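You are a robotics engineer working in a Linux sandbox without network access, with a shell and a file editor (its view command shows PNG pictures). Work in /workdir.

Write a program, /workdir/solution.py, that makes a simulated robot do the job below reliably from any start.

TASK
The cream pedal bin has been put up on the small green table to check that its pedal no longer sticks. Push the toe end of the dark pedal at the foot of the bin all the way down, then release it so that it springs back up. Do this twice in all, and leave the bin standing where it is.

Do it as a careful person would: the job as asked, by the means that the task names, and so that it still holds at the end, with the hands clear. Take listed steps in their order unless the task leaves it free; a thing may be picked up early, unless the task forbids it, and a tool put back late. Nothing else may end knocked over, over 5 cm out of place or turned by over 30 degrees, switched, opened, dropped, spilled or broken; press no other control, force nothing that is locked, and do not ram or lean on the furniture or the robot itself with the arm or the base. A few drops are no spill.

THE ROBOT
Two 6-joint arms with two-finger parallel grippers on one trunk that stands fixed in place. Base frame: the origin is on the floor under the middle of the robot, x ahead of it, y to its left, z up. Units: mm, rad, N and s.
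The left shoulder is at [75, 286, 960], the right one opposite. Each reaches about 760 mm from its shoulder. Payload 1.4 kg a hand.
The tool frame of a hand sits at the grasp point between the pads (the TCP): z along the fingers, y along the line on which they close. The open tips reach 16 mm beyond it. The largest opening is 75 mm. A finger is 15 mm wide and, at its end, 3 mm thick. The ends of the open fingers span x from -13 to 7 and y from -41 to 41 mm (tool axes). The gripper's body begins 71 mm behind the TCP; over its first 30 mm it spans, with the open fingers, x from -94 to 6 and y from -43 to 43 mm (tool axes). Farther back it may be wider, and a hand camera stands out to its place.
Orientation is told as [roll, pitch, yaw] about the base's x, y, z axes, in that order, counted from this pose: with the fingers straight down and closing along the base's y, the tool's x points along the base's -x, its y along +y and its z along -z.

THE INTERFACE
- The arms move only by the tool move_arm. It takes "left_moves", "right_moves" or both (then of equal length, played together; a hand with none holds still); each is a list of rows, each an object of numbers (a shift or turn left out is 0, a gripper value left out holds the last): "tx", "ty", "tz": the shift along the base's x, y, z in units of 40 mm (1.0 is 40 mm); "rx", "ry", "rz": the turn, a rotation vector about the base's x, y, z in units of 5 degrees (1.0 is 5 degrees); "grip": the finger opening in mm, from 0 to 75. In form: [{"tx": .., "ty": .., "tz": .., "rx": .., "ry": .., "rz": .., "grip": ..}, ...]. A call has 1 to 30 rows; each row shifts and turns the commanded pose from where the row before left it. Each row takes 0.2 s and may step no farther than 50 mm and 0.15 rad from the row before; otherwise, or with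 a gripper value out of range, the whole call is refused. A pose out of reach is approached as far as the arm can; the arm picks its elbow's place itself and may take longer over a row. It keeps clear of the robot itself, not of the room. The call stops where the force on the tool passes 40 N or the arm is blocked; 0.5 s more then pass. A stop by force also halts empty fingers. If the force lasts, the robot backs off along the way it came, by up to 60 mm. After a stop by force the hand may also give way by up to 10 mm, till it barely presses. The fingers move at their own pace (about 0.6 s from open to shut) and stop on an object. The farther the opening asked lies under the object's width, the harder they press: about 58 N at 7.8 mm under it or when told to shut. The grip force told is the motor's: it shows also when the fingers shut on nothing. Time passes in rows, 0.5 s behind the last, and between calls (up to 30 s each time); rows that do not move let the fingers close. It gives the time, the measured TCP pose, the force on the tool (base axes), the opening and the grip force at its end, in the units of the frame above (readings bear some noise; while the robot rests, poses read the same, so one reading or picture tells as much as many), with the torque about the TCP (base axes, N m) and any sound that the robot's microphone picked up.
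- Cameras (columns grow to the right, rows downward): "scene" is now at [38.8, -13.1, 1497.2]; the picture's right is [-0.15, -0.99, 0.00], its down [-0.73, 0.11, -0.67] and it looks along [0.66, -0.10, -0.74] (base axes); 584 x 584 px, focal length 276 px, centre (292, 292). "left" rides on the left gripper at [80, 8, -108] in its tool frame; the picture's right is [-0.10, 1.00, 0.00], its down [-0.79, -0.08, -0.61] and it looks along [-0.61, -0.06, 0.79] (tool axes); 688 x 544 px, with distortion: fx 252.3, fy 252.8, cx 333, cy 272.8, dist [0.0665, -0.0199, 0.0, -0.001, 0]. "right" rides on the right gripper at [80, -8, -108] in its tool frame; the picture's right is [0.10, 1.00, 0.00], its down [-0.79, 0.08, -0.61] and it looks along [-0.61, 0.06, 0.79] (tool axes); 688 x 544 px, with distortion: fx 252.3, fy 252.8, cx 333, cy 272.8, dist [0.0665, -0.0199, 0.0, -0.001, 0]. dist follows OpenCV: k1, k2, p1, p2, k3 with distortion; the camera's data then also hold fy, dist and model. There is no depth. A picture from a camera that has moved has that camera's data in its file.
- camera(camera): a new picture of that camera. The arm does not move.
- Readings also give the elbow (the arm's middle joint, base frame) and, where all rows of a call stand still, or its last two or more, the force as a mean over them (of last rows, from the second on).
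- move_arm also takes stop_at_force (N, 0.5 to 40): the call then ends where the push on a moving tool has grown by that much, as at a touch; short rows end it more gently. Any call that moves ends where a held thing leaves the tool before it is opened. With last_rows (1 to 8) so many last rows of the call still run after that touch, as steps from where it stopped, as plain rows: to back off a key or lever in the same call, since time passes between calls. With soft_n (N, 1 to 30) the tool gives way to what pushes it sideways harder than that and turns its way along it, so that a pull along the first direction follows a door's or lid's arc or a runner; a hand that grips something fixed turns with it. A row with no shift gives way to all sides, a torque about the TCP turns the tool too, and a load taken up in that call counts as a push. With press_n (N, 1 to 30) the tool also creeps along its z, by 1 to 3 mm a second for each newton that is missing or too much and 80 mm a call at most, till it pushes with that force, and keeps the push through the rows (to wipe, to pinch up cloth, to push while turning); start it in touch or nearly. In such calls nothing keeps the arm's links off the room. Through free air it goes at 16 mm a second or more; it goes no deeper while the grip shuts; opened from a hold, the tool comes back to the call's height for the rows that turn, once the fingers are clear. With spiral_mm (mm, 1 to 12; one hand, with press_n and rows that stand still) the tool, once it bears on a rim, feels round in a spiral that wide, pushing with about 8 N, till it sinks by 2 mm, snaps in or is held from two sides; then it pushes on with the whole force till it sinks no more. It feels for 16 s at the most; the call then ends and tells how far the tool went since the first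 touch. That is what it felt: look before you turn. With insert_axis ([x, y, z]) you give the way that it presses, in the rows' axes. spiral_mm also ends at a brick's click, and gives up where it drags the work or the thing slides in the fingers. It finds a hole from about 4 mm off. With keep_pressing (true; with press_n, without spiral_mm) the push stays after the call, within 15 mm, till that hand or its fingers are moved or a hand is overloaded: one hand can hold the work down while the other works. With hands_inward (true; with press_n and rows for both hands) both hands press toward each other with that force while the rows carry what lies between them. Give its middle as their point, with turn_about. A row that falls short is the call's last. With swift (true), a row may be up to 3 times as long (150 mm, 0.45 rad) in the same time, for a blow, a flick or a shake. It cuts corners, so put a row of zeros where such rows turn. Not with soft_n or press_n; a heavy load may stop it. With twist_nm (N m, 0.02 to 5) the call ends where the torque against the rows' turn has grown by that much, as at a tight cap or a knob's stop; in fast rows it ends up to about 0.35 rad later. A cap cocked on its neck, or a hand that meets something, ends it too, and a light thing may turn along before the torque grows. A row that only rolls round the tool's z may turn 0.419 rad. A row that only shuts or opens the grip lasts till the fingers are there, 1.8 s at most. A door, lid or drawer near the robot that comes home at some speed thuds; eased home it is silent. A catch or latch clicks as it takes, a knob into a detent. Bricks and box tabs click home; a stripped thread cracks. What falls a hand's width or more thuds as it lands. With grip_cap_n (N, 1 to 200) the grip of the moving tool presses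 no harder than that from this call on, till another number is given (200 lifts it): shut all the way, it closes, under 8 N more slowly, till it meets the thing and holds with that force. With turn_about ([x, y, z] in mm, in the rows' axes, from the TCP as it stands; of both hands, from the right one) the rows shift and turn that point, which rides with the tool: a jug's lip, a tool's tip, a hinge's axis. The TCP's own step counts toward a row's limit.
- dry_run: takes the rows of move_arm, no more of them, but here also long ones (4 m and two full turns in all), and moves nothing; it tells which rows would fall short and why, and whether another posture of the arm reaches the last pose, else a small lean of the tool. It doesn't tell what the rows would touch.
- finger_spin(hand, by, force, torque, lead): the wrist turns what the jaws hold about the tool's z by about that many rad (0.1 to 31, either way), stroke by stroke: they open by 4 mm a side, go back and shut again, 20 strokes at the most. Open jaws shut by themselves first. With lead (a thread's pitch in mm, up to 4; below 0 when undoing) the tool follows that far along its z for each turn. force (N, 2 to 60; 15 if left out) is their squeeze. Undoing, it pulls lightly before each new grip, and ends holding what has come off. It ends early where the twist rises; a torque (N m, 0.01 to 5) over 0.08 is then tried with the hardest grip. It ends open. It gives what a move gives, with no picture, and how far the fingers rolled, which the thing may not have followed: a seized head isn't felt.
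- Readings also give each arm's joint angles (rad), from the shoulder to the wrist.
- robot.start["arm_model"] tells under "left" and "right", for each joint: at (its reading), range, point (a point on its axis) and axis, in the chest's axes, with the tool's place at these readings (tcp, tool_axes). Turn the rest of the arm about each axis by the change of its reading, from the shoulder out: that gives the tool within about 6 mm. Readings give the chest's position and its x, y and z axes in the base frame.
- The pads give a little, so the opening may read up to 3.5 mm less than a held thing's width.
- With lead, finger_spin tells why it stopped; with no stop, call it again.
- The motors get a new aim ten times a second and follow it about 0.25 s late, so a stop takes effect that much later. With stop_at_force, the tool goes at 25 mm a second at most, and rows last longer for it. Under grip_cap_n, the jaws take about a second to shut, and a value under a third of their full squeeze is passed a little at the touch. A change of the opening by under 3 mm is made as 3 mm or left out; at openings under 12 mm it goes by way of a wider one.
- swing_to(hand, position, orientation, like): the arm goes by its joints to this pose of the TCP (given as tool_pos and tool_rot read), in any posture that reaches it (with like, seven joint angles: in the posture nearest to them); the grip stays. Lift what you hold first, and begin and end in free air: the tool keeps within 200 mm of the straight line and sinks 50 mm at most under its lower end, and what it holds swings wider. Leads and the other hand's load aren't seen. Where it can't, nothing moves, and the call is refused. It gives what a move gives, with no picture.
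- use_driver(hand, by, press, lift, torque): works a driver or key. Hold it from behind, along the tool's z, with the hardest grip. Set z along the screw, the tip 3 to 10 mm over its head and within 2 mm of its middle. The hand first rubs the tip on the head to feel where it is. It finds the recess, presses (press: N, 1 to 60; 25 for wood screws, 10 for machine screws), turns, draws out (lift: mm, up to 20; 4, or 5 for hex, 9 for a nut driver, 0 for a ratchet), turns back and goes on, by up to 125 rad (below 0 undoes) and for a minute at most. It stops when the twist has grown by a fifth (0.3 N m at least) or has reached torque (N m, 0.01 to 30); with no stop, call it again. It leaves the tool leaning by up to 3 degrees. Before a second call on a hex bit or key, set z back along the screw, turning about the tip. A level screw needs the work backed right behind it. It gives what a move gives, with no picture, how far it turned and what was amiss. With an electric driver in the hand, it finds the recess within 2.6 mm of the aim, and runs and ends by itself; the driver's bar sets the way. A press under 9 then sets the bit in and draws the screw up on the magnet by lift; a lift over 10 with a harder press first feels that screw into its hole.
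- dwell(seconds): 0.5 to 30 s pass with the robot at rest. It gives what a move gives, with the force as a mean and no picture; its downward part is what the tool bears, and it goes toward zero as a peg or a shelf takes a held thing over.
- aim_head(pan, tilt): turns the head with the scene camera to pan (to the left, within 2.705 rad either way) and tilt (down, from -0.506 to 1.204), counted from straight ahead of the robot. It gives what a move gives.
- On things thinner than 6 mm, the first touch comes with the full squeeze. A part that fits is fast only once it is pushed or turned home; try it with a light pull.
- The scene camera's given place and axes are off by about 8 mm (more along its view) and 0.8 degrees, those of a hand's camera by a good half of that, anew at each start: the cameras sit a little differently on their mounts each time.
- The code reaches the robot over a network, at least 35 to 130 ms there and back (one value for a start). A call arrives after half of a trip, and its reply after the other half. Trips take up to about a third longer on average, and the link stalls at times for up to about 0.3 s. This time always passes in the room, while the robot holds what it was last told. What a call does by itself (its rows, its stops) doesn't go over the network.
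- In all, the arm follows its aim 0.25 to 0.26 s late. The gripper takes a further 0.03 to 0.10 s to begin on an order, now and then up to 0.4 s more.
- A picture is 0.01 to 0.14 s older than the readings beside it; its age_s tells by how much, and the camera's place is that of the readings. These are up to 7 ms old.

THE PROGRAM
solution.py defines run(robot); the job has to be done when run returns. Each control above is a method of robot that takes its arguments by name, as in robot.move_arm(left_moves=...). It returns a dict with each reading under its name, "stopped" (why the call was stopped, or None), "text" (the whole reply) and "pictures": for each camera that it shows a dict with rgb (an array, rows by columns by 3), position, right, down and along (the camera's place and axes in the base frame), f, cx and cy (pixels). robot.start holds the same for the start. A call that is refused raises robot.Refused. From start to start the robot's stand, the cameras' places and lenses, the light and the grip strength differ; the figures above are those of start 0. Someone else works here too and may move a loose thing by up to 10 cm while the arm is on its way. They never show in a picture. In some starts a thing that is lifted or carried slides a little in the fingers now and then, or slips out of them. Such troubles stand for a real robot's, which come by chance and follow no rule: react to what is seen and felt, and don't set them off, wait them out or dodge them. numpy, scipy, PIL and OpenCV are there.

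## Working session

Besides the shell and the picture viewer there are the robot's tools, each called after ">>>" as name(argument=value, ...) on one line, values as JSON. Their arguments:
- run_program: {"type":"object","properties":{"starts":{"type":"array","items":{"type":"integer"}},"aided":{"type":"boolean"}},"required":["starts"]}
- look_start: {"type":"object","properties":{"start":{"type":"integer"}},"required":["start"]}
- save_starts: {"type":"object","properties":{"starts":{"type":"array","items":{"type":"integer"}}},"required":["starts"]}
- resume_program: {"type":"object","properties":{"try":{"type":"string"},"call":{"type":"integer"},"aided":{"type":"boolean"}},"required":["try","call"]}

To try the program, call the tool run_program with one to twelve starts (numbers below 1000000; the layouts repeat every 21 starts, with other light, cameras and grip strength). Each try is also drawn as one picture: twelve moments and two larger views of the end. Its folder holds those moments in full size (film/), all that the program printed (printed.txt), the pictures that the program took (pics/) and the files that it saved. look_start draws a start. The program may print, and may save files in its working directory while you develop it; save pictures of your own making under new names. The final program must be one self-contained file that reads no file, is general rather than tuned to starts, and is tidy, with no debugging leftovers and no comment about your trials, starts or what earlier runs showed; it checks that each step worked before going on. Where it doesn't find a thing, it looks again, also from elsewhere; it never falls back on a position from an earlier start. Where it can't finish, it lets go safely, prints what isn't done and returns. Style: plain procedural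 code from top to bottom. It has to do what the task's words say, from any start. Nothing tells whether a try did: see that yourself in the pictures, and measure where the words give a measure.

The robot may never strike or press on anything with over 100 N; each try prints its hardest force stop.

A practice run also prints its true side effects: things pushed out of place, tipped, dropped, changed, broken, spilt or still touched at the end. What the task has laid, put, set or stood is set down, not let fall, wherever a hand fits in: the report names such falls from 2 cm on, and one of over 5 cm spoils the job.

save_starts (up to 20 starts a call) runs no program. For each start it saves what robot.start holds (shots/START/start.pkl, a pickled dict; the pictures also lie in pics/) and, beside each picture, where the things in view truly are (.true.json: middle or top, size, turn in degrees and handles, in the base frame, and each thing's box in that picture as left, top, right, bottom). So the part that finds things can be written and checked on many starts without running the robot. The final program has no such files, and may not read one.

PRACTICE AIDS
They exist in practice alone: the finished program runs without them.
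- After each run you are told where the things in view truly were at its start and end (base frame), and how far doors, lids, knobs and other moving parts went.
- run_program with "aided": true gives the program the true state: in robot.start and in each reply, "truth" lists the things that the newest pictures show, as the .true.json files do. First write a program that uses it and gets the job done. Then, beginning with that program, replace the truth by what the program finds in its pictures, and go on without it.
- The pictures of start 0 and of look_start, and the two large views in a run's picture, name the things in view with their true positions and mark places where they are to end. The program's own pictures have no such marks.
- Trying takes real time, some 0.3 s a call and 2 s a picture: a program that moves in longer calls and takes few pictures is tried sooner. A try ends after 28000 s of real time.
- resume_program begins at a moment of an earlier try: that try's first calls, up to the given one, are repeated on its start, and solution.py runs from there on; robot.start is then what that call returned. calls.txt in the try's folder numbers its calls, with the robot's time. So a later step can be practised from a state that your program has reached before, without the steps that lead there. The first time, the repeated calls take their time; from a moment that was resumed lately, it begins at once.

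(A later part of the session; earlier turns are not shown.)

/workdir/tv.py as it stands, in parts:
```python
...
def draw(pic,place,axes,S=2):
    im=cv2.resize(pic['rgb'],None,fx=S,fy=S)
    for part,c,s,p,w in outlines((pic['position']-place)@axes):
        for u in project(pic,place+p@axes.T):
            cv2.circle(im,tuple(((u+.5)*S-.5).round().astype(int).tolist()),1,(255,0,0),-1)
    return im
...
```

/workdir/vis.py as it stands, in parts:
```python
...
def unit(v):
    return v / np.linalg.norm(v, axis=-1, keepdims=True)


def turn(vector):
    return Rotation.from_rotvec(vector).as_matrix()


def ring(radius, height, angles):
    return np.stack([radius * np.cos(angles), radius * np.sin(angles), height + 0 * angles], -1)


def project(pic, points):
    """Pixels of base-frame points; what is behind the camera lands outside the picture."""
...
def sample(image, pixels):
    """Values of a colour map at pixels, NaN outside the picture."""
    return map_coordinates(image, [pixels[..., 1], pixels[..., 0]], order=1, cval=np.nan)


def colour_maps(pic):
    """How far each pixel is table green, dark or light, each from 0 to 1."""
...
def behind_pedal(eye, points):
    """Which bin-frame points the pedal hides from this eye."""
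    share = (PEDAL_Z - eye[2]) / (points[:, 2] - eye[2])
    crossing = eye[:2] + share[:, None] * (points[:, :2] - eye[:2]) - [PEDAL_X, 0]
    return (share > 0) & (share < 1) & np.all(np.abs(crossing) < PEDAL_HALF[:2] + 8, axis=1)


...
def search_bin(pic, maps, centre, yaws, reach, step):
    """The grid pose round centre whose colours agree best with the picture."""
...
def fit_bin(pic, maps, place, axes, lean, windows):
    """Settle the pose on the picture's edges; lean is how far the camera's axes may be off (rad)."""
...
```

```bash
cd /workdir && ls && cat vis.py && cat tv.py && cat lib0.py
```

```text
an.py
fits.pkl
head1.py
kin.py
lib0.py
m.png
mont.py
opt.py
pics
runs
sheet.py
sheet_a.png
sheet_b.png
shots
solution.py
start0
tv.py
vis.py
z.png
import cv2
import numpy as np
from scipy.ndimage import map_coordinates
from scipy.optimize import least_squares
from scipy.spatial.transform import Rotation

# The bin's shape in its own frame (mm): origin on the table under its middle,
# z up, the pedal towards -x.
WALL_R, FOOT_R, FOOT_H, RIM_H, LID_H = 122.0, 125.0, 22.0, 335.0, 360.0
PEDAL_X, PEDAL_Z = -150.0, 39.0
PEDAL_HALF = np.array([25.0, 45.0, 5.0])
PEDAL_CORNER = 10.0


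def unit(v):
    return v / np.linalg.norm(v, axis=-1, keepdims=True)


def turn(vector):
    return Rotation.from_rotvec(vector).as_matrix()


def ring(radius, height, angles):
    return np.stack([radius * np.cos(angles), radius * np.sin(angles), height + 0 * angles], -1)


def project(pic, points):
    """Pixels of base-frame points; what is behind the camera lands outside the picture."""
    local = (points - pic["position"]) @ np.array([pic["right"], pic["down"], pic["along"]]).T
    depth = np.maximum(local[..., 2], 1e-3)
    x, y = np.clip(local[..., 0] / depth, -1.7, 1.7), np.clip(local[..., 1] / depth, -1.7, 1.7)
    k1, k2, p1, p2, k3 = pic.get("dist", [0.0] * 5)
    r2 = x * x + y * y
    capped = np.minimum(r2, 3.0)
    gain = 1 + capped * (k1 + capped * (k2 + capped * k3))
    u = x * gain + 2 * p1 * x * y + p2 * (r2 + 2 * x * x)
    v = y * gain + p1 * (r2 + 2 * y * y) + 2 * p2 * x * y
    return np.stack([pic["cx"] + pic["f"] * u, pic["cy"] + pic.get("fy", pic["f"]) * v], -1)


def sample(image, pixels):
    """Values of a colour map at pixels, NaN outside the picture."""
    return map_coordinates(image, [pixels[..., 1], pixels[..., 0]], order=1, cval=np.nan)


def colour_maps(pic):
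    """How far each pixel is table green, dark or light, each from 0 to 1."""
    rgb = cv2.GaussianBlur(np.asarray(pic["rgb"], np.float32), (0, 0), 0.7)
    level = np.percentile(rgb.mean(2), 75)
    cast = np.median(rgb[rgb.mean(2) >= 0.8 * level], axis=0)
    r, g, b = np.moveaxis(rgb / cast, 2, 0)
    green = np.clip((g - r) / (g + r + 0.05) / 0.16 - 0.35, 0, 1) * (g > 0.9 * b)
    light = np.clip(((r + g + b) / 3 - 0.42) / 0.3, 0, 1)
    return {"green": green, "light": light * (1 - green), "dark": (1 - light) * (1 - green)}


def behind_pedal(eye, points):
    """Which bin-frame points the pedal hides from this eye."""
    share = (PEDAL_Z - eye[2]) / (points[:, 2] - eye[2])
    crossing = eye[:2] + share[:, None] * (points[:, :2] - eye[:2]) - [PEDAL_X, 0]
    return (share > 0) & (share < 1) & np.all(np.abs(crossing) < PEDAL_HALF[:2] + 8, axis=1)


def patches(eye):
    """Groups of bin-frame points with the colour they show to this eye."""
    facing = np.arctan2(eye[1], eye[0])
    span = np.arccos(WALL_R / np.hypot(*eye[:2]))
    around = facing + span * np.linspace(-1, 1, 11)
    pedal = np.array([[PEDAL_X + x, y, PEDAL_Z + PEDAL_HALF[2]] for x in (-15, 0, 15) for y in (-32, 0, 32)])
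    apron = np.array([[PEDAL_X - 50, y, 0.0] for y in (-50, -25, 0, 25, 50)])
    groups = [("light", ring(WALL_R, 65, around[1:-1])), ("light", ring(WALL_R, 130, around[1:-1])),
              ("dark", ring(FOOT_R, FOOT_H / 2, around[1:-1])), ("green", ring(FOOT_R + 25, 0, around)),
              ("green", ring(FOOT_R + 55, 0, around))]
    if eye[2] > LID_H:
        groups += [("light", ring(WALL_R, RIM_H - 25, around[1:-1])), ("dark", ring(WALL_R, RIM_H + 7, around[1:-1]))]
    return [("dark", pedal)] * 2 + [(colour, points[~behind_pedal(eye, points)]) for colour, points in groups]


def outlines(eye):
    """Edges seen from this eye: (part, colour, its step across the edge, points, directions)."""
    facing = np.arctan2(eye[1], eye[0])
    span = np.arccos(FOOT_R / np.hypot(*eye[:2]))
    around = facing + 0.9 * span * np.linspace(-1, 1, 40)
    along = ring(1, 0, around + np.pi / 2)
    edges = [("foot", "dark", -1, ring(FOOT_R, 0, around), along),
             ("foot", "dark", 1, ring(WALL_R, FOOT_H, around), along)]
    if eye[2] > LID_H:
        edges.append(("rim", "dark", -1, ring(WALL_R, RIM_H, around), along))
    heights = np.linspace(FOOT_H + 10, 0.5 * RIM_H, 15)
    for side in (-1, 1):
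        angle = facing + side * np.arccos(WALL_R / np.hypot(*eye[:2])) + 0 * heights
        edges.append(("wall", "green", 1, ring(WALL_R, heights, angle), np.tile([0.0, 0.0, side], (15, 1))))
    edges = [(*kind, points[~behind_pedal(eye, points)], way[~behind_pedal(eye, points)])
             for *kind, points, way in edges]

    spokes = ring(1, 0, np.linspace(0, 2 * np.pi, 60, endpoint=False))[:, :2] * PEDAL_HALF[:2]
    box = spokes / np.max(np.abs(spokes) / PEDAL_HALF[:2], axis=1, keepdims=True)
    core = np.clip(box, PEDAL_CORNER - PEDAL_HALF[:2], PEDAL_HALF[:2] - PEDAL_CORNER)
    out = unit(box - core)
    spine = np.c_[core + (PEDAL_CORNER - PEDAL_HALF[2]) * out + [PEDAL_X, 0], np.full(60, PEDAL_Z)]
    way = np.c_[-out[:, 1], out[:, 0], np.zeros(60)]
    return edges + [("pedal", "dark", -1, spine + PEDAL_HALF[2] * unit(np.cross(way, eye - spine)), way)]


def search_bin(pic, maps, centre, yaws, reach, step):
    """The grid pose round centre whose colours agree best with the picture."""
    axes = [np.arange(-r, r + 1, step) for r in reach]
    places = centre + np.stack(np.meshgrid(*axes), -1).reshape(-1, 3)
    best = (-1.0, None, None)
    for yaw in yaws:
        axes = turn([0, 0, yaw])
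        score = np.zeros(len(places))
        for colour, points in patches((pic["position"] - centre) @ axes):
            seen = sample(maps[colour], project(pic, places[:, None] + points @ axes.T))
            score += np.nan_to_num(seen, nan=0.6).mean(1)
        if score.max() > best[0]:
            best = (score.max(), places[score.argmax()], axes)
    return best[1:]


def match_edges(pic, maps, place, axes, window):
    """Look across each expected edge for its colour step; gives points, normals, found pixels and parts."""
    offsets = np.arange(-window - 1, window + 1.1, 0.5)
    found = []
    for part, colour, sign, points, way in outlines((pic["position"] - place) @ axes):
        pixels = project(pic, place + points @ axes.T)
        tangent = unit(project(pic, place + (points + way) @ axes.T) - pixels + 1e-9)
        normal = tangent[:, ::-1] * [-1, 1]
        profile = sample(maps[colour], pixels[:, None] + offsets[:, None] * normal[:, None])
        rise = np.nan_to_num(sign * (profile[:, 4:] - profile[:, :-4])).clip(0)
        peak = (rise * np.exp(-0.5 * (offsets[2:-2] / window) ** 2)).argmax(1)
        weight = rise ** 2 * (np.abs(offsets[2:-2] - offsets[2:-2][peak, None]) <= 1.5)
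        shift = weight @ offsets[2:-2] / (weight.sum(1) + 1e-9)
        clear = rise[np.arange(len(peak)), peak] > 0.2
        found.append((points[clear], normal[clear], (pixels + shift[:, None] * normal)[clear], np.full(clear.sum(), part)))
    return [np.concatenate(column) for column in zip(*found)]


def fit_bin(pic, maps, place, axes, lean, windows):
    """Settle the pose on the picture's edges; lean is how far the camera's axes may be off (rad)."""
    for window in windows:
        points, normals, pixels, parts = match_edges(pic, maps, place, axes, window)
        if len(points) < 30:
            return None

        def misfit(change):
            moved = turn(change[3:]) @ axes
            gaps = np.sum((project(pic, place + change[:3] + points @ moved.T) - pixels) * normals, axis=1)
            return np.r_[gaps, moved[:2, 2] / lean]

        fit = least_squares(misfit, np.zeros(6), loss="cauchy", f_scale=max(0.7, window / 5), x_scale=[100] * 3 + [1] * 3)
        place, axes = place + fit.x[:3], turn(fit.x[3:]) @ axes
    close = np.abs(fit.fun[:-2]) < 1.5
    return place, axes, {p:int(np.sum(close & (parts == p))) for p in ('pedal','foot','rim','wall')}, fit.fun[:-2][close].std()
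import pickle,glob,time,sys
from vis import *
np.set_printoptions(precision=1,suppress=True,linewidth=200)
def draw(pic,place,axes,S=2):
    im=cv2.resize(pic['rgb'],None,fx=S,fy=S)
    for part,c,s,p,w in outlines((pic['position']-place)@axes):
        for u in project(pic,place+p@axes.T):
            cv2.circle(im,tuple(((u+.5)*S-.5).round().astype(int).tolist()),1,(255,0,0),-1)
    return im
if __name__=='__main__':
  out=[]
  for f in sorted(glob.glob('runs/012_*/data.pkl')):
    for d in pickle.load(open(f,'rb')):
        if d['tag']=='scene_near':continue
        pic=d['pic'];t=time.time();maps=colour_maps(pic);true=d['ped']+[153,0,-44]
        if d['cam']=='scene':
            p,a=search_bin(pic,maps,np.array([750,0,800.]),np.radians([-30,0,30]),(300,400,150),15)
            r=fit_bin(pic,maps,p,a,0.01,(6,6,4,3,2))
        else:
            p,a=search_bin(pic,maps,true*1.,[0.],(48,48,48),6)
            r=fit_bin(pic,maps,p,a,0.07,(20,16,12,8,5,3))
        P,A,n,sd=r
        print(f[9:-9],d['cam'],d['tag'],'coarse',p-true,'fine',P+A@[-153,0,44]-d['ped'],np.degrees(Rotation.from_matrix(A).as_rotvec()),list(n.values()),round(sd,2),round(time.time()-t,1))
        out.append((d,P,A))
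  pickle.dump(out,open('fits.pkl','wb'))
import numpy as np, pickle
from scipy.spatial.transform import Rotation as Ro
R0=np.diag([-1.,1,-1])
def ori(tilt,az,roll):
    return Ro.from_euler('ZYZ',[az,-tilt,roll],degrees=True).as_matrix()@R0
def pose(r,h):
    return np.array(r[h+'_tool_pos']),Ro.from_euler('xyz',r[h+'_tool_rot']).as_matrix()@R0
def rows(p0,Q0,p1,Q1,step=35,ang=0.12,n=None,grip=None):
    d=np.array(p1)-p0;w=Ro.from_matrix(Q1@Q0.T).as_rotvec()
    n=n or max(1,int(np.ceil(max(np.linalg.norm(d)/step,np.linalg.norm(w)/ang))))
    a=d/n/40;b=np.degrees(w)/n/5
    r=dict(tx=a[0],ty=a[1],tz=a[2],rx=b[0],ry=b[1],rz=b[2])
    r={k:float(v) for k,v in r.items()}
    if grip is not None:r['grip']=grip
    return [dict(r) for _ in range(n)]
def show(tag,r,h='right'):
    t=[q.get('now',q['centre']) for q in r.get('truth',[])]
    if 'time' not in r:
        print(tag,t);return
    print(tag,r['time'],r[h+'_tool_pos'],r[h+'_tool_rot'],'F',r[h+'_contact_force'],'T',r[h+'_wrist_torque'],r['stopped'],t,list(r.get('pictures',{})))
IDX=[0,1,3,4,5,6]
K=np.array([80.,80,80,10,10,10])
def fk(m,q):
    R=np.eye(3);t=np.zeros(3);pts=[];axs=[]
    for i,qq in zip(IDX,q):
        p=np.array(m['point'][i]);ax=np.array(m['axis'][i]);pts.append(R@p+t);axs.append(R@ax)
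        r=Ro.from_rotvec(ax*(qq-m['at'][i])).as_matrix()
        t=R@(p-r@p)+t;R=R@r
    P=R@np.array(m['tcp'])+t
    J=np.array([np.r_[np.cross(a,P-p),a] for a,p in zip(axs,pts)]).T
    return P+[0,0,960],R@np.array(m['tool_axes']).T,J
def ik(m,q,p,Q):
    q=np.array(q,float)
    for _ in range(12):
        P,R,J=fk(m,q)
        q+=np.clip(np.linalg.solve(J,np.r_[p-P,Ro.from_matrix(Q@R.T).as_rotvec()]),-.3,.3)
    return q
def loaded(m,q,p,Q,F):
    q=ik(m,q,p,Q);P,R,J=fk(m,q)
    w=np.r_[F,np.cross(16*Q[:,2],F)]
    P2,R2,_=fk(m,q+J.T@w/1000/K)
    return P2,R2
```

```bash
cd /workdir && cat solution.py && cat head1.py && ls runs | tail -30
```

```text
import numpy as np, pickle
from scipy.spatial.transform import Rotation as Ro
R0=np.diag([-1.,1,-1])
def ori(tilt,az,roll):
    return Ro.from_euler('ZYZ',[az,-tilt,roll],degrees=True).as_matrix()@R0
def pose(r,h):
    return np.array(r[h+'_tool_pos']),Ro.from_euler('xyz',r[h+'_tool_rot']).as_matrix()@R0
def rows(p0,Q0,p1,Q1,step=35,ang=0.12,n=None,grip=None):
    d=np.array(p1)-p0;w=Ro.from_matrix(Q1@Q0.T).as_rotvec()
    n=n or max(1,int(np.ceil(max(np.linalg.norm(d)/step,np.linalg.norm(w)/ang))))
    a=d/n/40;b=np.degrees(w)/n/5
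    r=dict(tx=a[0],ty=a[1],tz=a[2],rx=b[0],ry=b[1],rz=b[2])
    r={k:float(v) for k,v in r.items()}
    if grip is not None:r['grip']=grip
    return [dict(r) for _ in range(n)]
def show(tag,r,h='right'):
    t=[q.get('now',q['centre']) for q in r.get('truth',[])]
    if 'time' not in r:
        print(tag,t);return
    print(tag,r['time'],r[h+'_tool_pos'],r[h+'_tool_rot'],'F',r[h+'_contact_force'],'T',r[h+'_wrist_torque'],r['stopped'],t,list(r.get('pictures',{})))
IDX=[0,1,3,4,5,6]
K=np.array([80.,80,80,10,10,10])
def fk(m,q):
    R=np.eye(3);t=np.zeros(3);pts=[];axs=[]
    for i,qq in zip(IDX,q):
        p=np.array(m['point'][i]);ax=np.array(m['axis'][i]);pts.append(R@p+t);axs.append(R@ax)
        r=Ro.from_rotvec(ax*(qq-m['at'][i])).as_matrix()
        t=R@(p-r@p)+t;R=R@r
    P=R@np.array(m['tcp'])+t
    J=np.array([np.r_[np.cross(a,P-p),a] for a,p in zip(axs,pts)]).T
    return P+[0,0,960],R@np.array(m['tool_axes']).T,J
def ik(m,q,p,Q):
    q=np.array(q,float)
    for _ in range(12):
        P,R,J=fk(m,q)
        q+=np.clip(np.linalg.solve(J,np.r_[p-P,Ro.from_matrix(Q@R.T).as_rotvec()]),-.3,.3)
    return q
def loaded(m,q,p,Q,F):
    q=ik(m,q,p,Q);P,R,J=fk(m,q)
    w=np.r_[F,np.cross(16*Q[:,2],F)]
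    P2,R2,_=fk(m,q+J.T@w/1000/K)
    return P2,R2
def run(robot):
    r=robot.start;data=[]
    ped=np.array([q for q in r['truth'] if q['name']=='pedal'][0]['handles'][0])
    cmd={h:pose(r,h) for h in ('left','right')}
    def go(h,p,Q,still=0,**k):
        r=robot.move_arm(**{h+'_moves':rows(*cmd[h],p,Q,**k)+[{}]*still})
        cmd[h]=pose(r,h) if r['stopped'] else (np.array(p),Q)
        if r['stopped']:print(r['stopped'])
        return r
    def shot(tag,c,r):
        data.append(dict(tag=tag,cam=c,pic=robot.camera(camera=c)['pictures'][c],ped=ped,r={k:v for k,v in r.items() if k!='pictures'}))
    for h,s in (('left',1),('right',-1)): r=go(h,[280,300*s,1000],R0,grip=0)
    r=robot.aim_head(pan=0.0,tilt=0.7);shot('scene','scene',r)
    for h,s in (('left',1),('right',-1)):
        Q=ori(42,-20*s,-90*s);goal=ped-16*Q[:,2]
        r=go(h,goal+[-150,50*s,100],Q);shot('far',h,r)
        r=go(h,goal+[-55,10*s,70],Q,step=20);shot('mid',h,r)
        r=go(h,goal+[-10,0,35],Q,step=15);shot('near',h,r)
        if h=='right': shot('scene_near','scene',r)
        r=go(h,goal+[-150,50*s,100],Q)
        r=go(h,[280,300*s,1000],R0)
    pickle.dump(data,open('data.pkl','wb'))
def run(robot):
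    r=robot.start;m=r['arm_model']['right'];log=[]
    ped=np.array([q for q in r['truth'] if q['name']=='pedal'][0]['handles'][0])
    pl,Ql=pose(r,'left');pr,Qr=pose(r,'right')
    r=robot.move_arm(left_moves=rows(pl,Ql,[280,300,1000],Ql,n=8),right_moves=rows(pr,Qr,[280,-300,1000],Qr,n=8))
    cmd=[np.array([280,-300,1000.]),Qr]
    def go(tag,p,Q,still=0,opt={},**k):
        r=robot.move_arm(right_moves=rows(cmd[0],cmd[1],p,Q,**k)+[{}]*still,**opt)
        cmd[:]=[np.array(p),Q];show(tag,r)
        log.append(dict(tag=tag,cp=cmd[0],cQ=Q,r={k:v for k,v in r.items() if k!='pictures'}))
        if r['stopped']: cmd[:]=pose(r,'right')
        if opt or r['stopped']: print('   ',r.get('right_mean force'),r['text'].split('head pan')[1].replace('\n',' | '))
        pickle.dump((m,log),open('log.pkl','wb'))
        return r
    r=robot.aim_head(pan=0.0,tilt=0.6)
    c=robot.camera(camera='scene')
003_start0
004_start0
005_start0
006_start0
007_start0
008_start0
009_start0
010_start0
011_start0
011_start1
011_start14
011_start2
011_start22
011_start3
011_start4
011_start5
012_start0
012_start1
012_start10
012_start13
012_start18
012_start19
012_start2
012_start4
012_start5
012_start6
012_start7
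012_start8
```

```bash
cd /workdir && python3 -c "
import pickle,cv2,numpy as np
from tv import *
ims=[]
for f in ['runs/012_start0/data.pkl']:
    D=pickle.load(open(f,'rb'))
    for d in D:
        print(d['tag'],d['cam'],d['ped'],{k:v for k,v in d['pic'].items() if k!='rgb'})
    for i in (0,4,5,6):
        d=D[i];pic=d['pic'];maps=colour_maps(pic);true=d['ped']+[153,0,-44]
        if d['cam']=='scene':
            p,a=search_bin(pic,maps,np.array([750,0,800.]),np.radians([-30,0,30]),(300,400,150),15)
            r=fit_bin(pic,maps,p,a,0.01,(6,6,4,3,2))
            im=draw(pic,r[0],r[1],4)[400:1488,500:1876]
        else:
            p,a=search_bin(pic,maps,true*1.,[0.],(48,48,48),6)
            r=fit_bin(pic,maps,p,a,0.07,(20,16,12,8,5,3))
            im=draw(pic,r[0],r[1],2)
        cv2.imwrite(f'o{i}.png',im[...,::-1])
"; cat shots/0/pics/*scene.true.json 2>/dev/null || ls shots/0 shots/0/pics
```

```text
scene scene [617. -50. 844.] {'position': array([  46.9,   -0.1, 1509.3]), 'right': array([-0., -1.,  0.]), 'down': array([-0.6,  0. , -0.8]), 'along': array([ 0.8, -0. , -0.6]), 'f': 276.0, 'cx': 292.0, 'cy': 292.0, 'age_s': 0.026}
far left [617. -50. 844.] {'position': array([ 418.8,  106.7, 1042.5]), 'right': array([ 0.7, -0.3,  0.7]), 'down': array([-0.7, -0.6,  0.4]), 'along': array([ 0.3, -0.7, -0.6]), 'f': 252.3, 'cx': 333.0, 'cy': 272.8, 'fy': 252.8, 'dist': array([ 0.1, -0. ,  0. , -0. ,  0. ]), 'model': 'radial', 'age_s': 0.018}
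mid left [617. -50. 844.] {'position': array([ 513.6,   62. , 1016. ]), 'right': array([ 0.7, -0.3,  0.7]), 'down': array([-0.7, -0.6,  0.4]), 'along': array([ 0.3, -0.7, -0.6]), 'f': 252.3, 'cx': 333.0, 'cy': 272.8, 'fy': 252.8, 'dist': array([ 0.1, -0. ,  0. , -0. ,  0. ]), 'model': 'radial', 'age_s': 0.032}
near left [617. -50. 844.] {'position': array([558. ,  50.4, 982.1]), 'right': array([ 0.7, -0.3,  0.7]), 'down': array([-0.7, -0.6,  0.4]), 'along': array([ 0.3, -0.7, -0.6]), 'f': 252.3, 'cx': 333.0, 'cy': 272.8, 'fy': 252.8, 'dist': array([ 0.1, -0. ,  0. , -0. ,  0. ]), 'model': 'radial', 'age_s': 0.023}
far right [617. -50. 844.] {'position': array([ 420.9, -204.4, 1044.5]), 'right': array([-0.7, -0.3, -0.7]), 'down': array([-0.7,  0.6,  0.4]), 'along': array([ 0.3,  0.7, -0.6]), 'f': 252.3, 'cx': 333.0, 'cy': 272.8, 'fy': 252.8, 'dist': array([ 0.1, -0. ,  0. , -0. ,  0. ]), 'model': 'radial', 'age_s': 0.023}
mid right [617. -50. 844.] {'position': array([ 513. , -162.2, 1012.8]), 'right': array([-0.7, -0.3, -0.7]), 'down': array([-0.7,  0.6,  0.4]), 'along': array([ 0.3,  0.7, -0.6]), 'f': 252.3, 'cx': 333.0, 'cy': 272.8, 'fy': 252.8, 'dist': array([ 0.1, -0. ,  0. , -0. ,  0. ]), 'model': 'radial', 'age_s': 0.024}
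near right [617. -50. 844.] {'position': array([ 556.8, -152.4,  977.1]), 'right': array([-0.7, -0.3, -0.7]), 'down': array([-0.7,  0.6,  0.4]), 'along': array([ 0.2,  0.7, -0.6]), 'f': 252.3, 'cx': 333.0, 'cy': 272.8, 'fy': 252.8, 'dist': array([ 0.1, -0. ,  0. , -0. ,  0. ]), 'model': 'radial', 'age_s': 0.029}
scene_near scene [617. -50. 844.] {'position': array([  46.9,   -0.1, 1509.3]), 'right': array([-0., -1.,  0.]), 'down': array([-0.6,  0. , -0.8]), 'along': array([ 0.8, -0. , -0.6]), 'f': 276.0, 'cx': 292.0, 'cy': 292.0, 'age_s': 0.024}
{"time_s": 0.0, "things": [{"name": "pedal", "centre": [620.0, -50.0, 839.0], "handles": [[617.0, -50.0, 844.0]], "moves": "turns", "axis": [0.0, -1.0, 0.0], "pivot": [865.0, -50.0, 836.0], "now": -0.0, "shut_open": [0.0, 6.0], "box": [256, 286, 287, 302]}]}
```

View /workdir/o0.png

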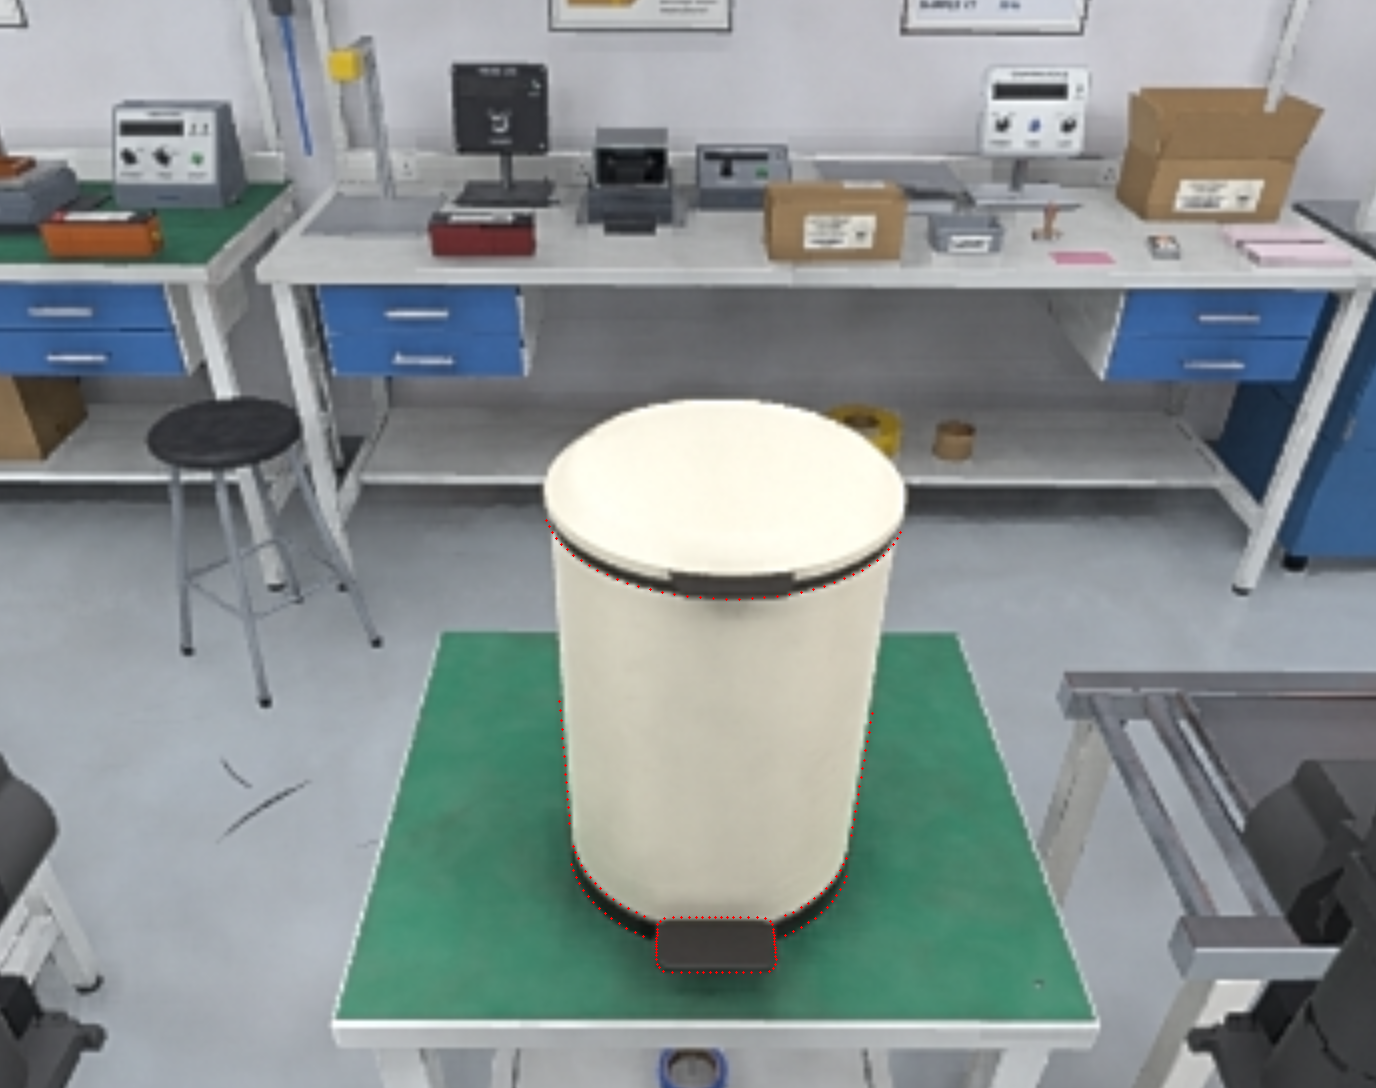

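View /workdir/o5.png

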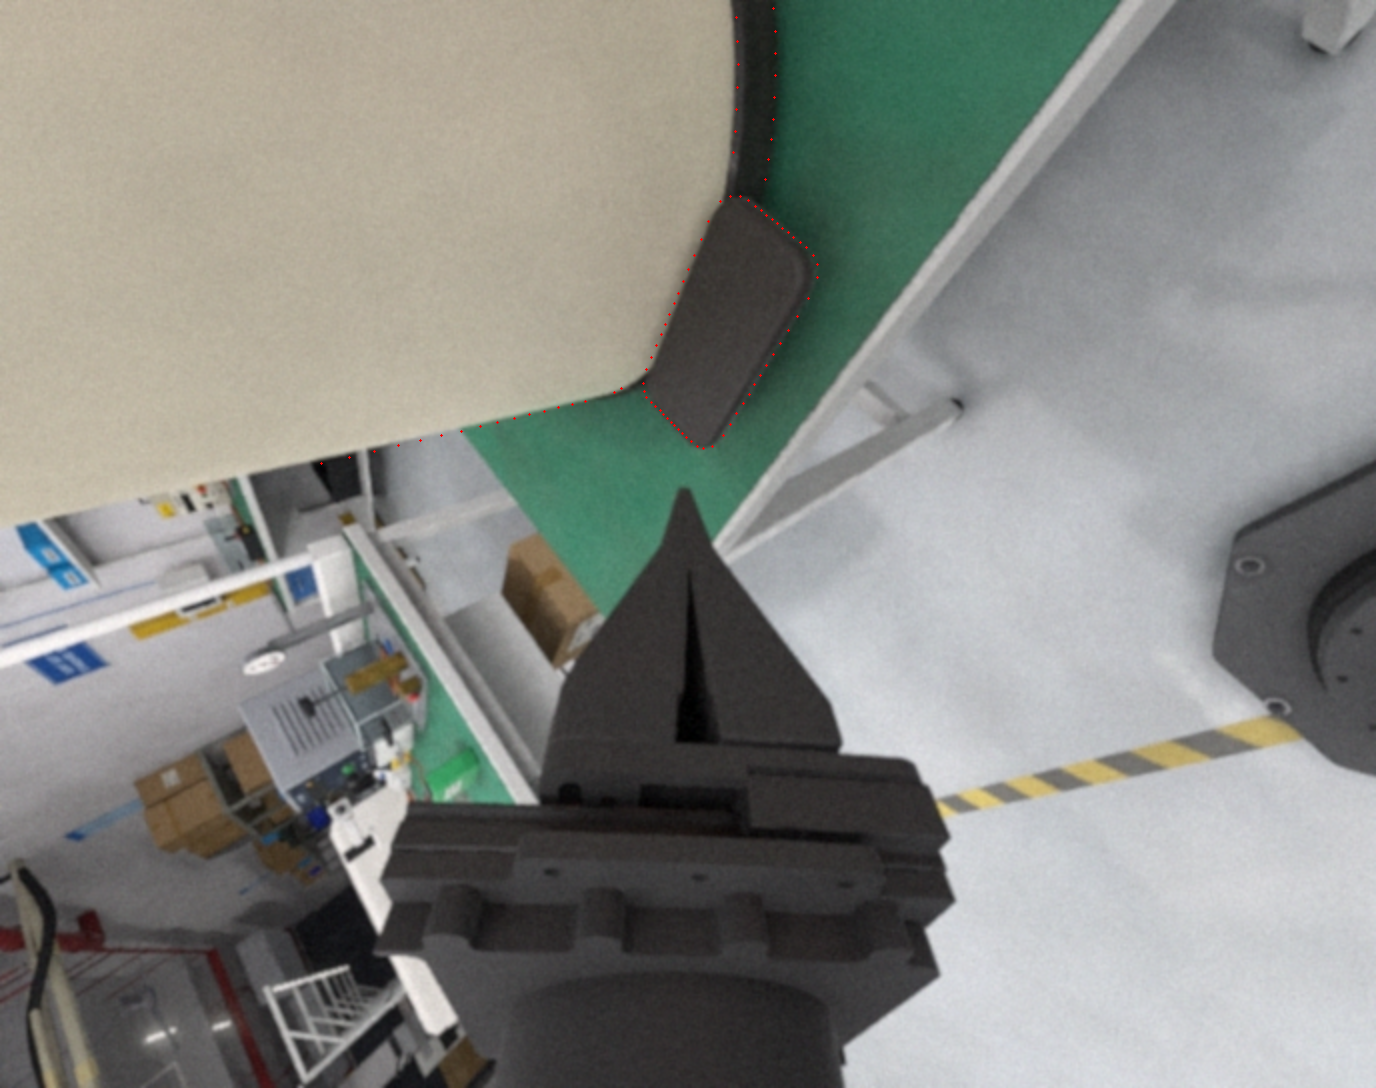

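```bash
cd /workdir && cat > cal.py <<'E'
import pickle,glob,sys
import vis
from vis import *
np.set_printoptions(precision=2,suppress=True,linewidth=200)
names='wall_r wall_top foot_r foot_h footup_r rim_r rim_h ped_x hx hy corner edge_r'.split()
M0=np.array([122,122,125,22,122,122,335,-150,25,45,10,5.])
def outl(M,eye):
    wr,wt,fr,fh,fu,rr,rh,px,hx,hy,co,er=M
    facing=np.arctan2(eye[1],eye[0]);D=np.hypot(*eye[:2])
    span=np.arccos(125/D);around=facing+0.9*span*np.linspace(-1,1,40);along=ring(1,0,around+np.pi/2)
    E=[('foot','dark',-1,ring(fr,0,around),along),('footup','dark',1,ring(fu,fh,around),along)]
    if eye[2]>360:E.append(('rim','dark',-1,ring(rr,rh,around),along))
    hs=np.linspace(32,170,15);rs=wr+(wt-wr)*hs/335
    for side in(-1,1):
        E.append(('wall','green',1,ring(rs,hs,facing+side*np.arccos(rs/D)),np.tile([0.,0,side],(15,1))))
    half=np.array([hx,hy])
    sp=ring(1,0,np.linspace(0,2*np.pi,60,endpoint=False))[:,:2]*half
    box=sp/np.max(np.abs(sp)/half,axis=1,keepdims=True);core=np.clip(box,co-half,half-co);out=unit(box-core)
    spine=np.c_[core+(co-er)*out+[px,0],np.full(60,44-er)];way=np.c_[-out[:,1],out[:,0],np.zeros(60)]
    E.append(('pedal','dark',-1,spine+er*unit(np.cross(way,eye-spine)),way))
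    return E
def match(M,pic,maps,place,axes,window):
    offsets=np.arange(-window-1,window+1.1,.5);F=[];eye=(pic['position']-place)@axes
    for part,colour,sign,points,way in outl(M,eye):
        pixels=project(pic,place+points@axes.T)
        tangent=unit(project(pic,place+(points+way)@axes.T)-pixels+1e-9);normal=tangent[:,::-1]*[-1,1]
        profile=sample(maps[colour],pixels[:,None]+offsets[:,None]*normal[:,None])
        rise=np.nan_to_num(sign*(profile[:,4:]-profile[:,:-4])).clip(0)
        peak=(rise*np.exp(-0.5*(offsets[2:-2]/window)**2)).argmax(1)
        weight=rise**2*(np.abs(offsets[2:-2]-offsets[2:-2][peak,None])<=1.5)
        shift=weight@offsets[2:-2]/(weight.sum(1)+1e-9)
        clear=rise[np.arange(len(peak)),peak]>0.2
        if part!='pedal':clear&=~behind_pedal(eye,points)
        F.append((clear,normal,pixels+shift[:,None]*normal,np.full(len(clear),part)))
    return [np.concatenate(c) for c in zip(*F)]
items=[]
for f in sorted(glob.glob('runs/012_*/data.pkl')):
    for d in pickle.load(open(f,'rb')):
        if d['tag']=='scene_near':continue
        pic=d['pic'];maps=colour_maps(pic);true=d['ped']+[153,0,-44]
        if d['cam']=='scene':
            r=fit_bin(pic,maps,true*1.,np.eye(3),0.01,(8,6,6,4,3,2))
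        else:
            p,a=search_bin(pic,maps,true*1.,[0.],(48,48,48),6)
            r=fit_bin(pic,maps,p,a,0.07,(20,16,12,8,5,3))
        items.append(dict(d=d,pic=pic,maps=maps,P=r[0],A=r[1],true=true,f=f))
def resid(M,it,ch):
    pic=it['pic'];P=it['P']+ch[:3];A=turn(ch[3:])@it['A']
    pts=np.concatenate([e[3] for e in outl(M,(pic['position']-it['P'])@it['A'])])
    clear,n,px,_=it['m']
    g=np.sum((project(pic,P+pts@A.T)-px)*n,1)[clear]
    # camera error: pose of the camera in the pedal's true frame
    cam_true=(pic['position']-(P+A@[M[7]-3,0,44]))@A+it['d']['ped']
    w=Rotation.from_matrix(A).as_rotvec()
    s=(6,0.01) if it['d']['cam']=='scene' else (15,0.06)
    return np.r_[g/0.5,(cam_true-pic['position'])/s[0]*3,w/s[1]*3]
M=M0.copy()
for k,win in enumerate([5,5,4,4,3,3,3,3,3,3,3,3]):
    H=np.diag(1/np.array([10,10,10,10,10,10,30,10,10,10,5,3.])**2);b=H@(M-M0);st=[];tot=0
    for it in items:
        it['m']=match(M,it['pic'],it['maps'],it['P'],it['A'],win)
        r0=resid(M,it,np.zeros(6));w=1/(1+(r0/2)**2);w[-6:]=1
        Jm=np.array([(resid(M+np.eye(len(M))[i]*.05,it,np.zeros(6))-r0)/.05 for i in range(len(M))]).T
        h=[.05]*3+[1e-4]*3
        Jp=np.array([(resid(M,it,np.eye(6)[i]*h[i])-r0)/h[i] for i in range(6)]).T
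        Hpp=Jp.T@(w[:,None]*Jp);Hpm=Jp.T@(w[:,None]*Jm);bp=Jp.T@(w*r0);Hi=np.linalg.inv(Hpp)
        H+=Jm.T@(w[:,None]*Jm)-Hpm.T@Hi@Hpm;b+=Jm.T@(w*r0)-Hpm.T@Hi@bp;st.append((Hi,Hpm,bp));tot+=np.sum(w*r0**2)
    dM=-np.linalg.solve(H,b)
    for it,(Hi,Hpm,bp) in zip(items,st):
        c=-Hi@(bp+Hpm@dM);it['P']=it['P']+c[:3];it['A']=turn(c[3:])@it['A']
    M+=dM;print(round(tot),M)
print(dict(zip(names,M.round(1))))
for it in items[:28]:
    d=it['d'];r0=resid(M,it,np.zeros(6));parts=it['m'][3][it['m'][0]]
    print(it['f'][9:-9],d['cam'],d['tag'],it['P']+it['A']@[M[7]-3,0,44]-d['ped'],np.degrees(Rotation.from_matrix(it['A']).as_rotvec()),{p:(int((parts==p).sum()),round(float(np.median(r0[:-6][parts==p]))/2,1)) for p in sorted(set(parts))},round(np.median(abs(r0[:-6]))/2,2))
pickle.dump((M,[(it['f'],it['d'],it['P'],it['A']) for it in items]),open('cal.pkl','wb'))
E
time python3 cal.py | sed 's/np.str_//g;s/np.float64//g'
```

```text
20537 [ 124.12  124.27  124.19   24.61  123.22  124.63  335.52 -151.22   26.02   47.76   12.57    7.96]
6499 [ 124.34  123.9   123.87   24.73  123.1   124.67  336.29 -151.02   26.03   48.14   13.02    7.93]
5294 [ 124.39  123.75  123.85   24.67  123.03  124.69  336.29 -150.99   26.03   48.2    13.07    7.98]
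5257 [ 124.41  123.7   123.86   24.65  123.01  124.7   336.28 -150.99   26.03   48.22   13.09    8.  ]
5089 [ 124.41  123.69  123.86   24.64  123.    124.7   336.27 -150.99   26.03   48.22   13.09    8.  ]
5092 [ 124.42  123.68  123.87   24.63  123.    124.71  336.27 -151.     26.03   48.22   13.09    8.  ]
5088 [ 124.41  123.69  123.86   24.63  123.    124.71  336.27 -150.99   26.03   48.22   13.09    8.  ]
5092 [ 124.42  123.68  123.87   24.63  123.    124.71  336.27 -151.     26.03   48.22   13.09    8.  ]
5090 [ 124.41  123.69  123.86   24.63  123.    124.71  336.27 -151.     26.03   48.22   13.09    8.  ]
5090 [ 124.41  123.69  123.86   24.63  123.    124.71  336.27 -151.     26.03   48.22   13.09    8.  ]
5090 [ 124.41  123.69  123.86   24.63  123.    124.71  336.27 -151.     26.03   48.22   13.09    8.  ]
5093 [ 124.42  123.69  123.87   24.63  123.    124.71  336.27 -151.     26.03   48.22   13.09    8.  ]
{'wall_r': (124.4), 'wall_top': (123.7), 'foot_r': (123.9), 'foot_h': (24.6), 'footup_r': (123.0), 'rim_r': (124.7), 'rim_h': (336.3), 'ped_x': (-151.0), 'hx': (26.0), 'hy': (48.2), 'corner': (13.1), 'edge_r': (8.0)}
start0 scene scene [ 2.05 12.84  7.65] [ 0.49 -0.35  0.15] {('foot'): (25, 0.7), ('footup'): (26, -0.2), ('pedal'): (59, -0.0), ('rim'): (35, 0.1), ('wall'): (30, -0.3)} 0.29
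start0 left far [ -3.04 -10.44  21.34] [-3.23 -0.23  0.78] {('foot'): (16, 0.2), ('footup'): (15, -0.2), ('pedal'): (57, -0.0), ('wall'): (8, -0.1)} 0.22
start0 left mid [-4.82 -5.62 20.67] [-2.39 -0.5   1.54] {('foot'): (11, 0.2), ('footup'): (10, -0.1), ('pedal'): (57, -0.0), ('wall'): (8, 0.1)} 0.16
start0 left near [-6.11 -4.67 21.26] [-1.8  -0.1   1.63] {('foot'): (11, 0.1), ('footup'): (9, 0.0), ('pedal'): (51, -0.0), ('wall'): (7, 0.2)} 0.19
start0 right far [ -0.24  -5.59 -17.37] [ 0.9   2.32 -0.86] {('foot'): (13, 0.2), ('footup'): (13, -0.3), ('pedal'): (56, 0.0), ('wall'): (9, 0.0)} 0.23
start0 right mid [ -0.78  -6.5  -12.66] [ 0.22  2.68 -1.45] {('foot'): (9, -0.2), ('footup'): (9, -0.1), ('pedal'): (56, -0.1), ('wall'): (9, 0.0)} 0.18
start0 right near [ 0.02 -6.15 -9.77] [-0.22  2.81 -1.75] {('foot'): (10, -0.1), ('footup'): (7, -0.0), ('pedal'): (53, -0.0), ('wall'): (8, -0.1)} 0.2
start1 scene scene [-9.42  2.26  3.94] [ 0.07  0.36 -0.05] {('foot'): (26, 0.4), ('footup'): (26, -0.2), ('pedal'): (58, -0.1), ('rim'): (40, 0.2), ('wall'): (30, -0.1)} 0.24
start1 left far [-2.64 -5.08  3.23] [-2.82  1.56  2.19] {('foot'): (15, 0.2), ('footup'): (14, -0.1), ('pedal'): (55, 0.1), ('wall'): (9, 0.1)} 0.19
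start1 left mid [-3.31 -3.63  4.53] [-2.33  1.4   2.75] {('foot'): (11, -0.1), ('footup'): (9, -0.0), ('pedal'): (58, -0.0), ('wall'): (9, 0.2)} 0.16
start1 left near [-3.33 -3.14  6.07] [-1.64  1.88  2.86] {('foot'): (12, -0.1), ('footup'): (9, 0.1), ('pedal'): (50, -0.0), ('wall'): (8, 0.3)} 0.22
start1 right far [ 8.69  5.49 -8.23] [-3.61  0.06  4.18] {('foot'): (14, 0.1), ('footup'): (14, -0.1), ('pedal'): (54, 0.0), ('wall'): (8, -0.0)} 0.21
start1 right mid [10.27 -0.29 -2.63] [-4.2   0.38  3.44] {('foot'): (10, -0.1), ('footup'): (8, 0.1), ('pedal'): (55, 0.0), ('wall'): (8, -0.1)} 0.19
start1 right near [10.3   0.18 -0.67] [-4.63  0.51  3.16] {('foot'): (10, -0.3), ('footup'): (8, 0.2), ('pedal'): (52, 0.0), ('wall'): (7, -0.1)} 0.2
start10 scene scene [-7.08  3.55  4.51] [0.06 0.14 0.21] {('foot'): (26, 0.6), ('footup'): (26, -0.2), ('pedal'): (58, 0.0), ('rim'): (33, 0.2), ('wall'): (30, -0.4)} 0.3
start10 left far [  6.07 -12.73  17.79] [-0.59 -1.89 -0.9 ] {('foot'): (14, 0.1), ('footup'): (13, -0.1), ('pedal'): (54, -0.0), ('wall'): (8, -0.1)} 0.19
start10 left mid [ 4.98 -7.62 15.76] [ 0.29 -1.9  -0.06] {('foot'): (10, -0.1), ('footup'): (9, 0.1), ('pedal'): (58, -0.1), ('wall'): (8, 0.0)} 0.16
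start10 left near [ 3.33 -6.66 15.36] [ 0.87 -1.55 -0.01] {('foot'): (12, 0.0), ('footup'): (9, 0.2), ('pedal'): (51, 0.0), ('wall'): (7, 0.2)} 0.19
start10 right far [ 0.06  3.63 13.56] [ 1.25 -1.03  0.05] {('foot'): (14, 0.2), ('footup'): (13, -0.2), ('pedal'): (55, -0.0), ('wall'): (8, -0.1)} 0.22
start10 right mid [-2.37  0.73 14.22] [-0.07 -0.68 -1.  ] {('foot'): (10, -0.0), ('footup'): (9, -0.1), ('pedal'): (57, -0.0), ('wall'): (8, -0.1)} 0.2
start10 right near [-3.73  1.25 14.24] [-0.63 -0.43 -1.12] {('foot'): (11, -0.0), ('footup'): (9, 0.0), ('pedal'): (53, 0.0), ('wall'): (7, 0.0)} 0.21
start13 scene scene [ 5.98  6.51 16.78] [ 0.17 -0.73  0.14] {('foot'): (26, 0.8), ('footup'): (26, -0.2), ('pedal'): (58, -0.1), ('rim'): (40, 0.1), ('wall'): (30, -0.3)} 0.25
start13 left far [  4.04 -10.27  12.56] [-0.73 -1.65 -0.56] {('foot'): (15, -0.0), ('footup'): (14, 0.1), ('pedal'): (54, 0.0), ('wall'): (8, 0.1)} 0.14
start13 left mid [ 3.51 -5.29 10.67] [ 0.04 -1.52  0.02] {('foot'): (10, -0.1), ('footup'): (10, 0.1), ('pedal'): (56, -0.0), ('wall'): (9, 0.2)} 0.18
start13 left near [ 1.65 -4.61  9.48] [ 0.27 -1.48  0.  ] {('foot'): (11, -0.0), ('footup'): (8, 0.1), ('pedal'): (48, 0.0), ('wall'): (8, 0.4)} 0.15
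start13 right far [  2.92   6.29 -11.36] [ 2.9   1.69 -2.4 ] {('foot'): (14, 0.1), ('footup'): (15, -0.0), ('pedal'): (55, 0.0), ('wall'): (9, 0.2)} 0.18
start13 right mid [ 2.88  5.43 -9.71] [ 2.57  1.8  -2.83] {('foot'): (11, -0.0), ('footup'): (11, 0.0), ('pedal'): (56, -0.0), ('wall'): (9, 0.2)} 0.18
start13 right near [ 2.86  5.39 -7.97] [ 2.11  2.1  -2.95] {('foot'): (12, -0.1), ('footup'): (9, 0.2), ('pedal'): (51, -0.0), ('wall'): (8, 0.2)} 0.18
real	0m14.417s
user	0m13.976s
sys	0m0.595s
```

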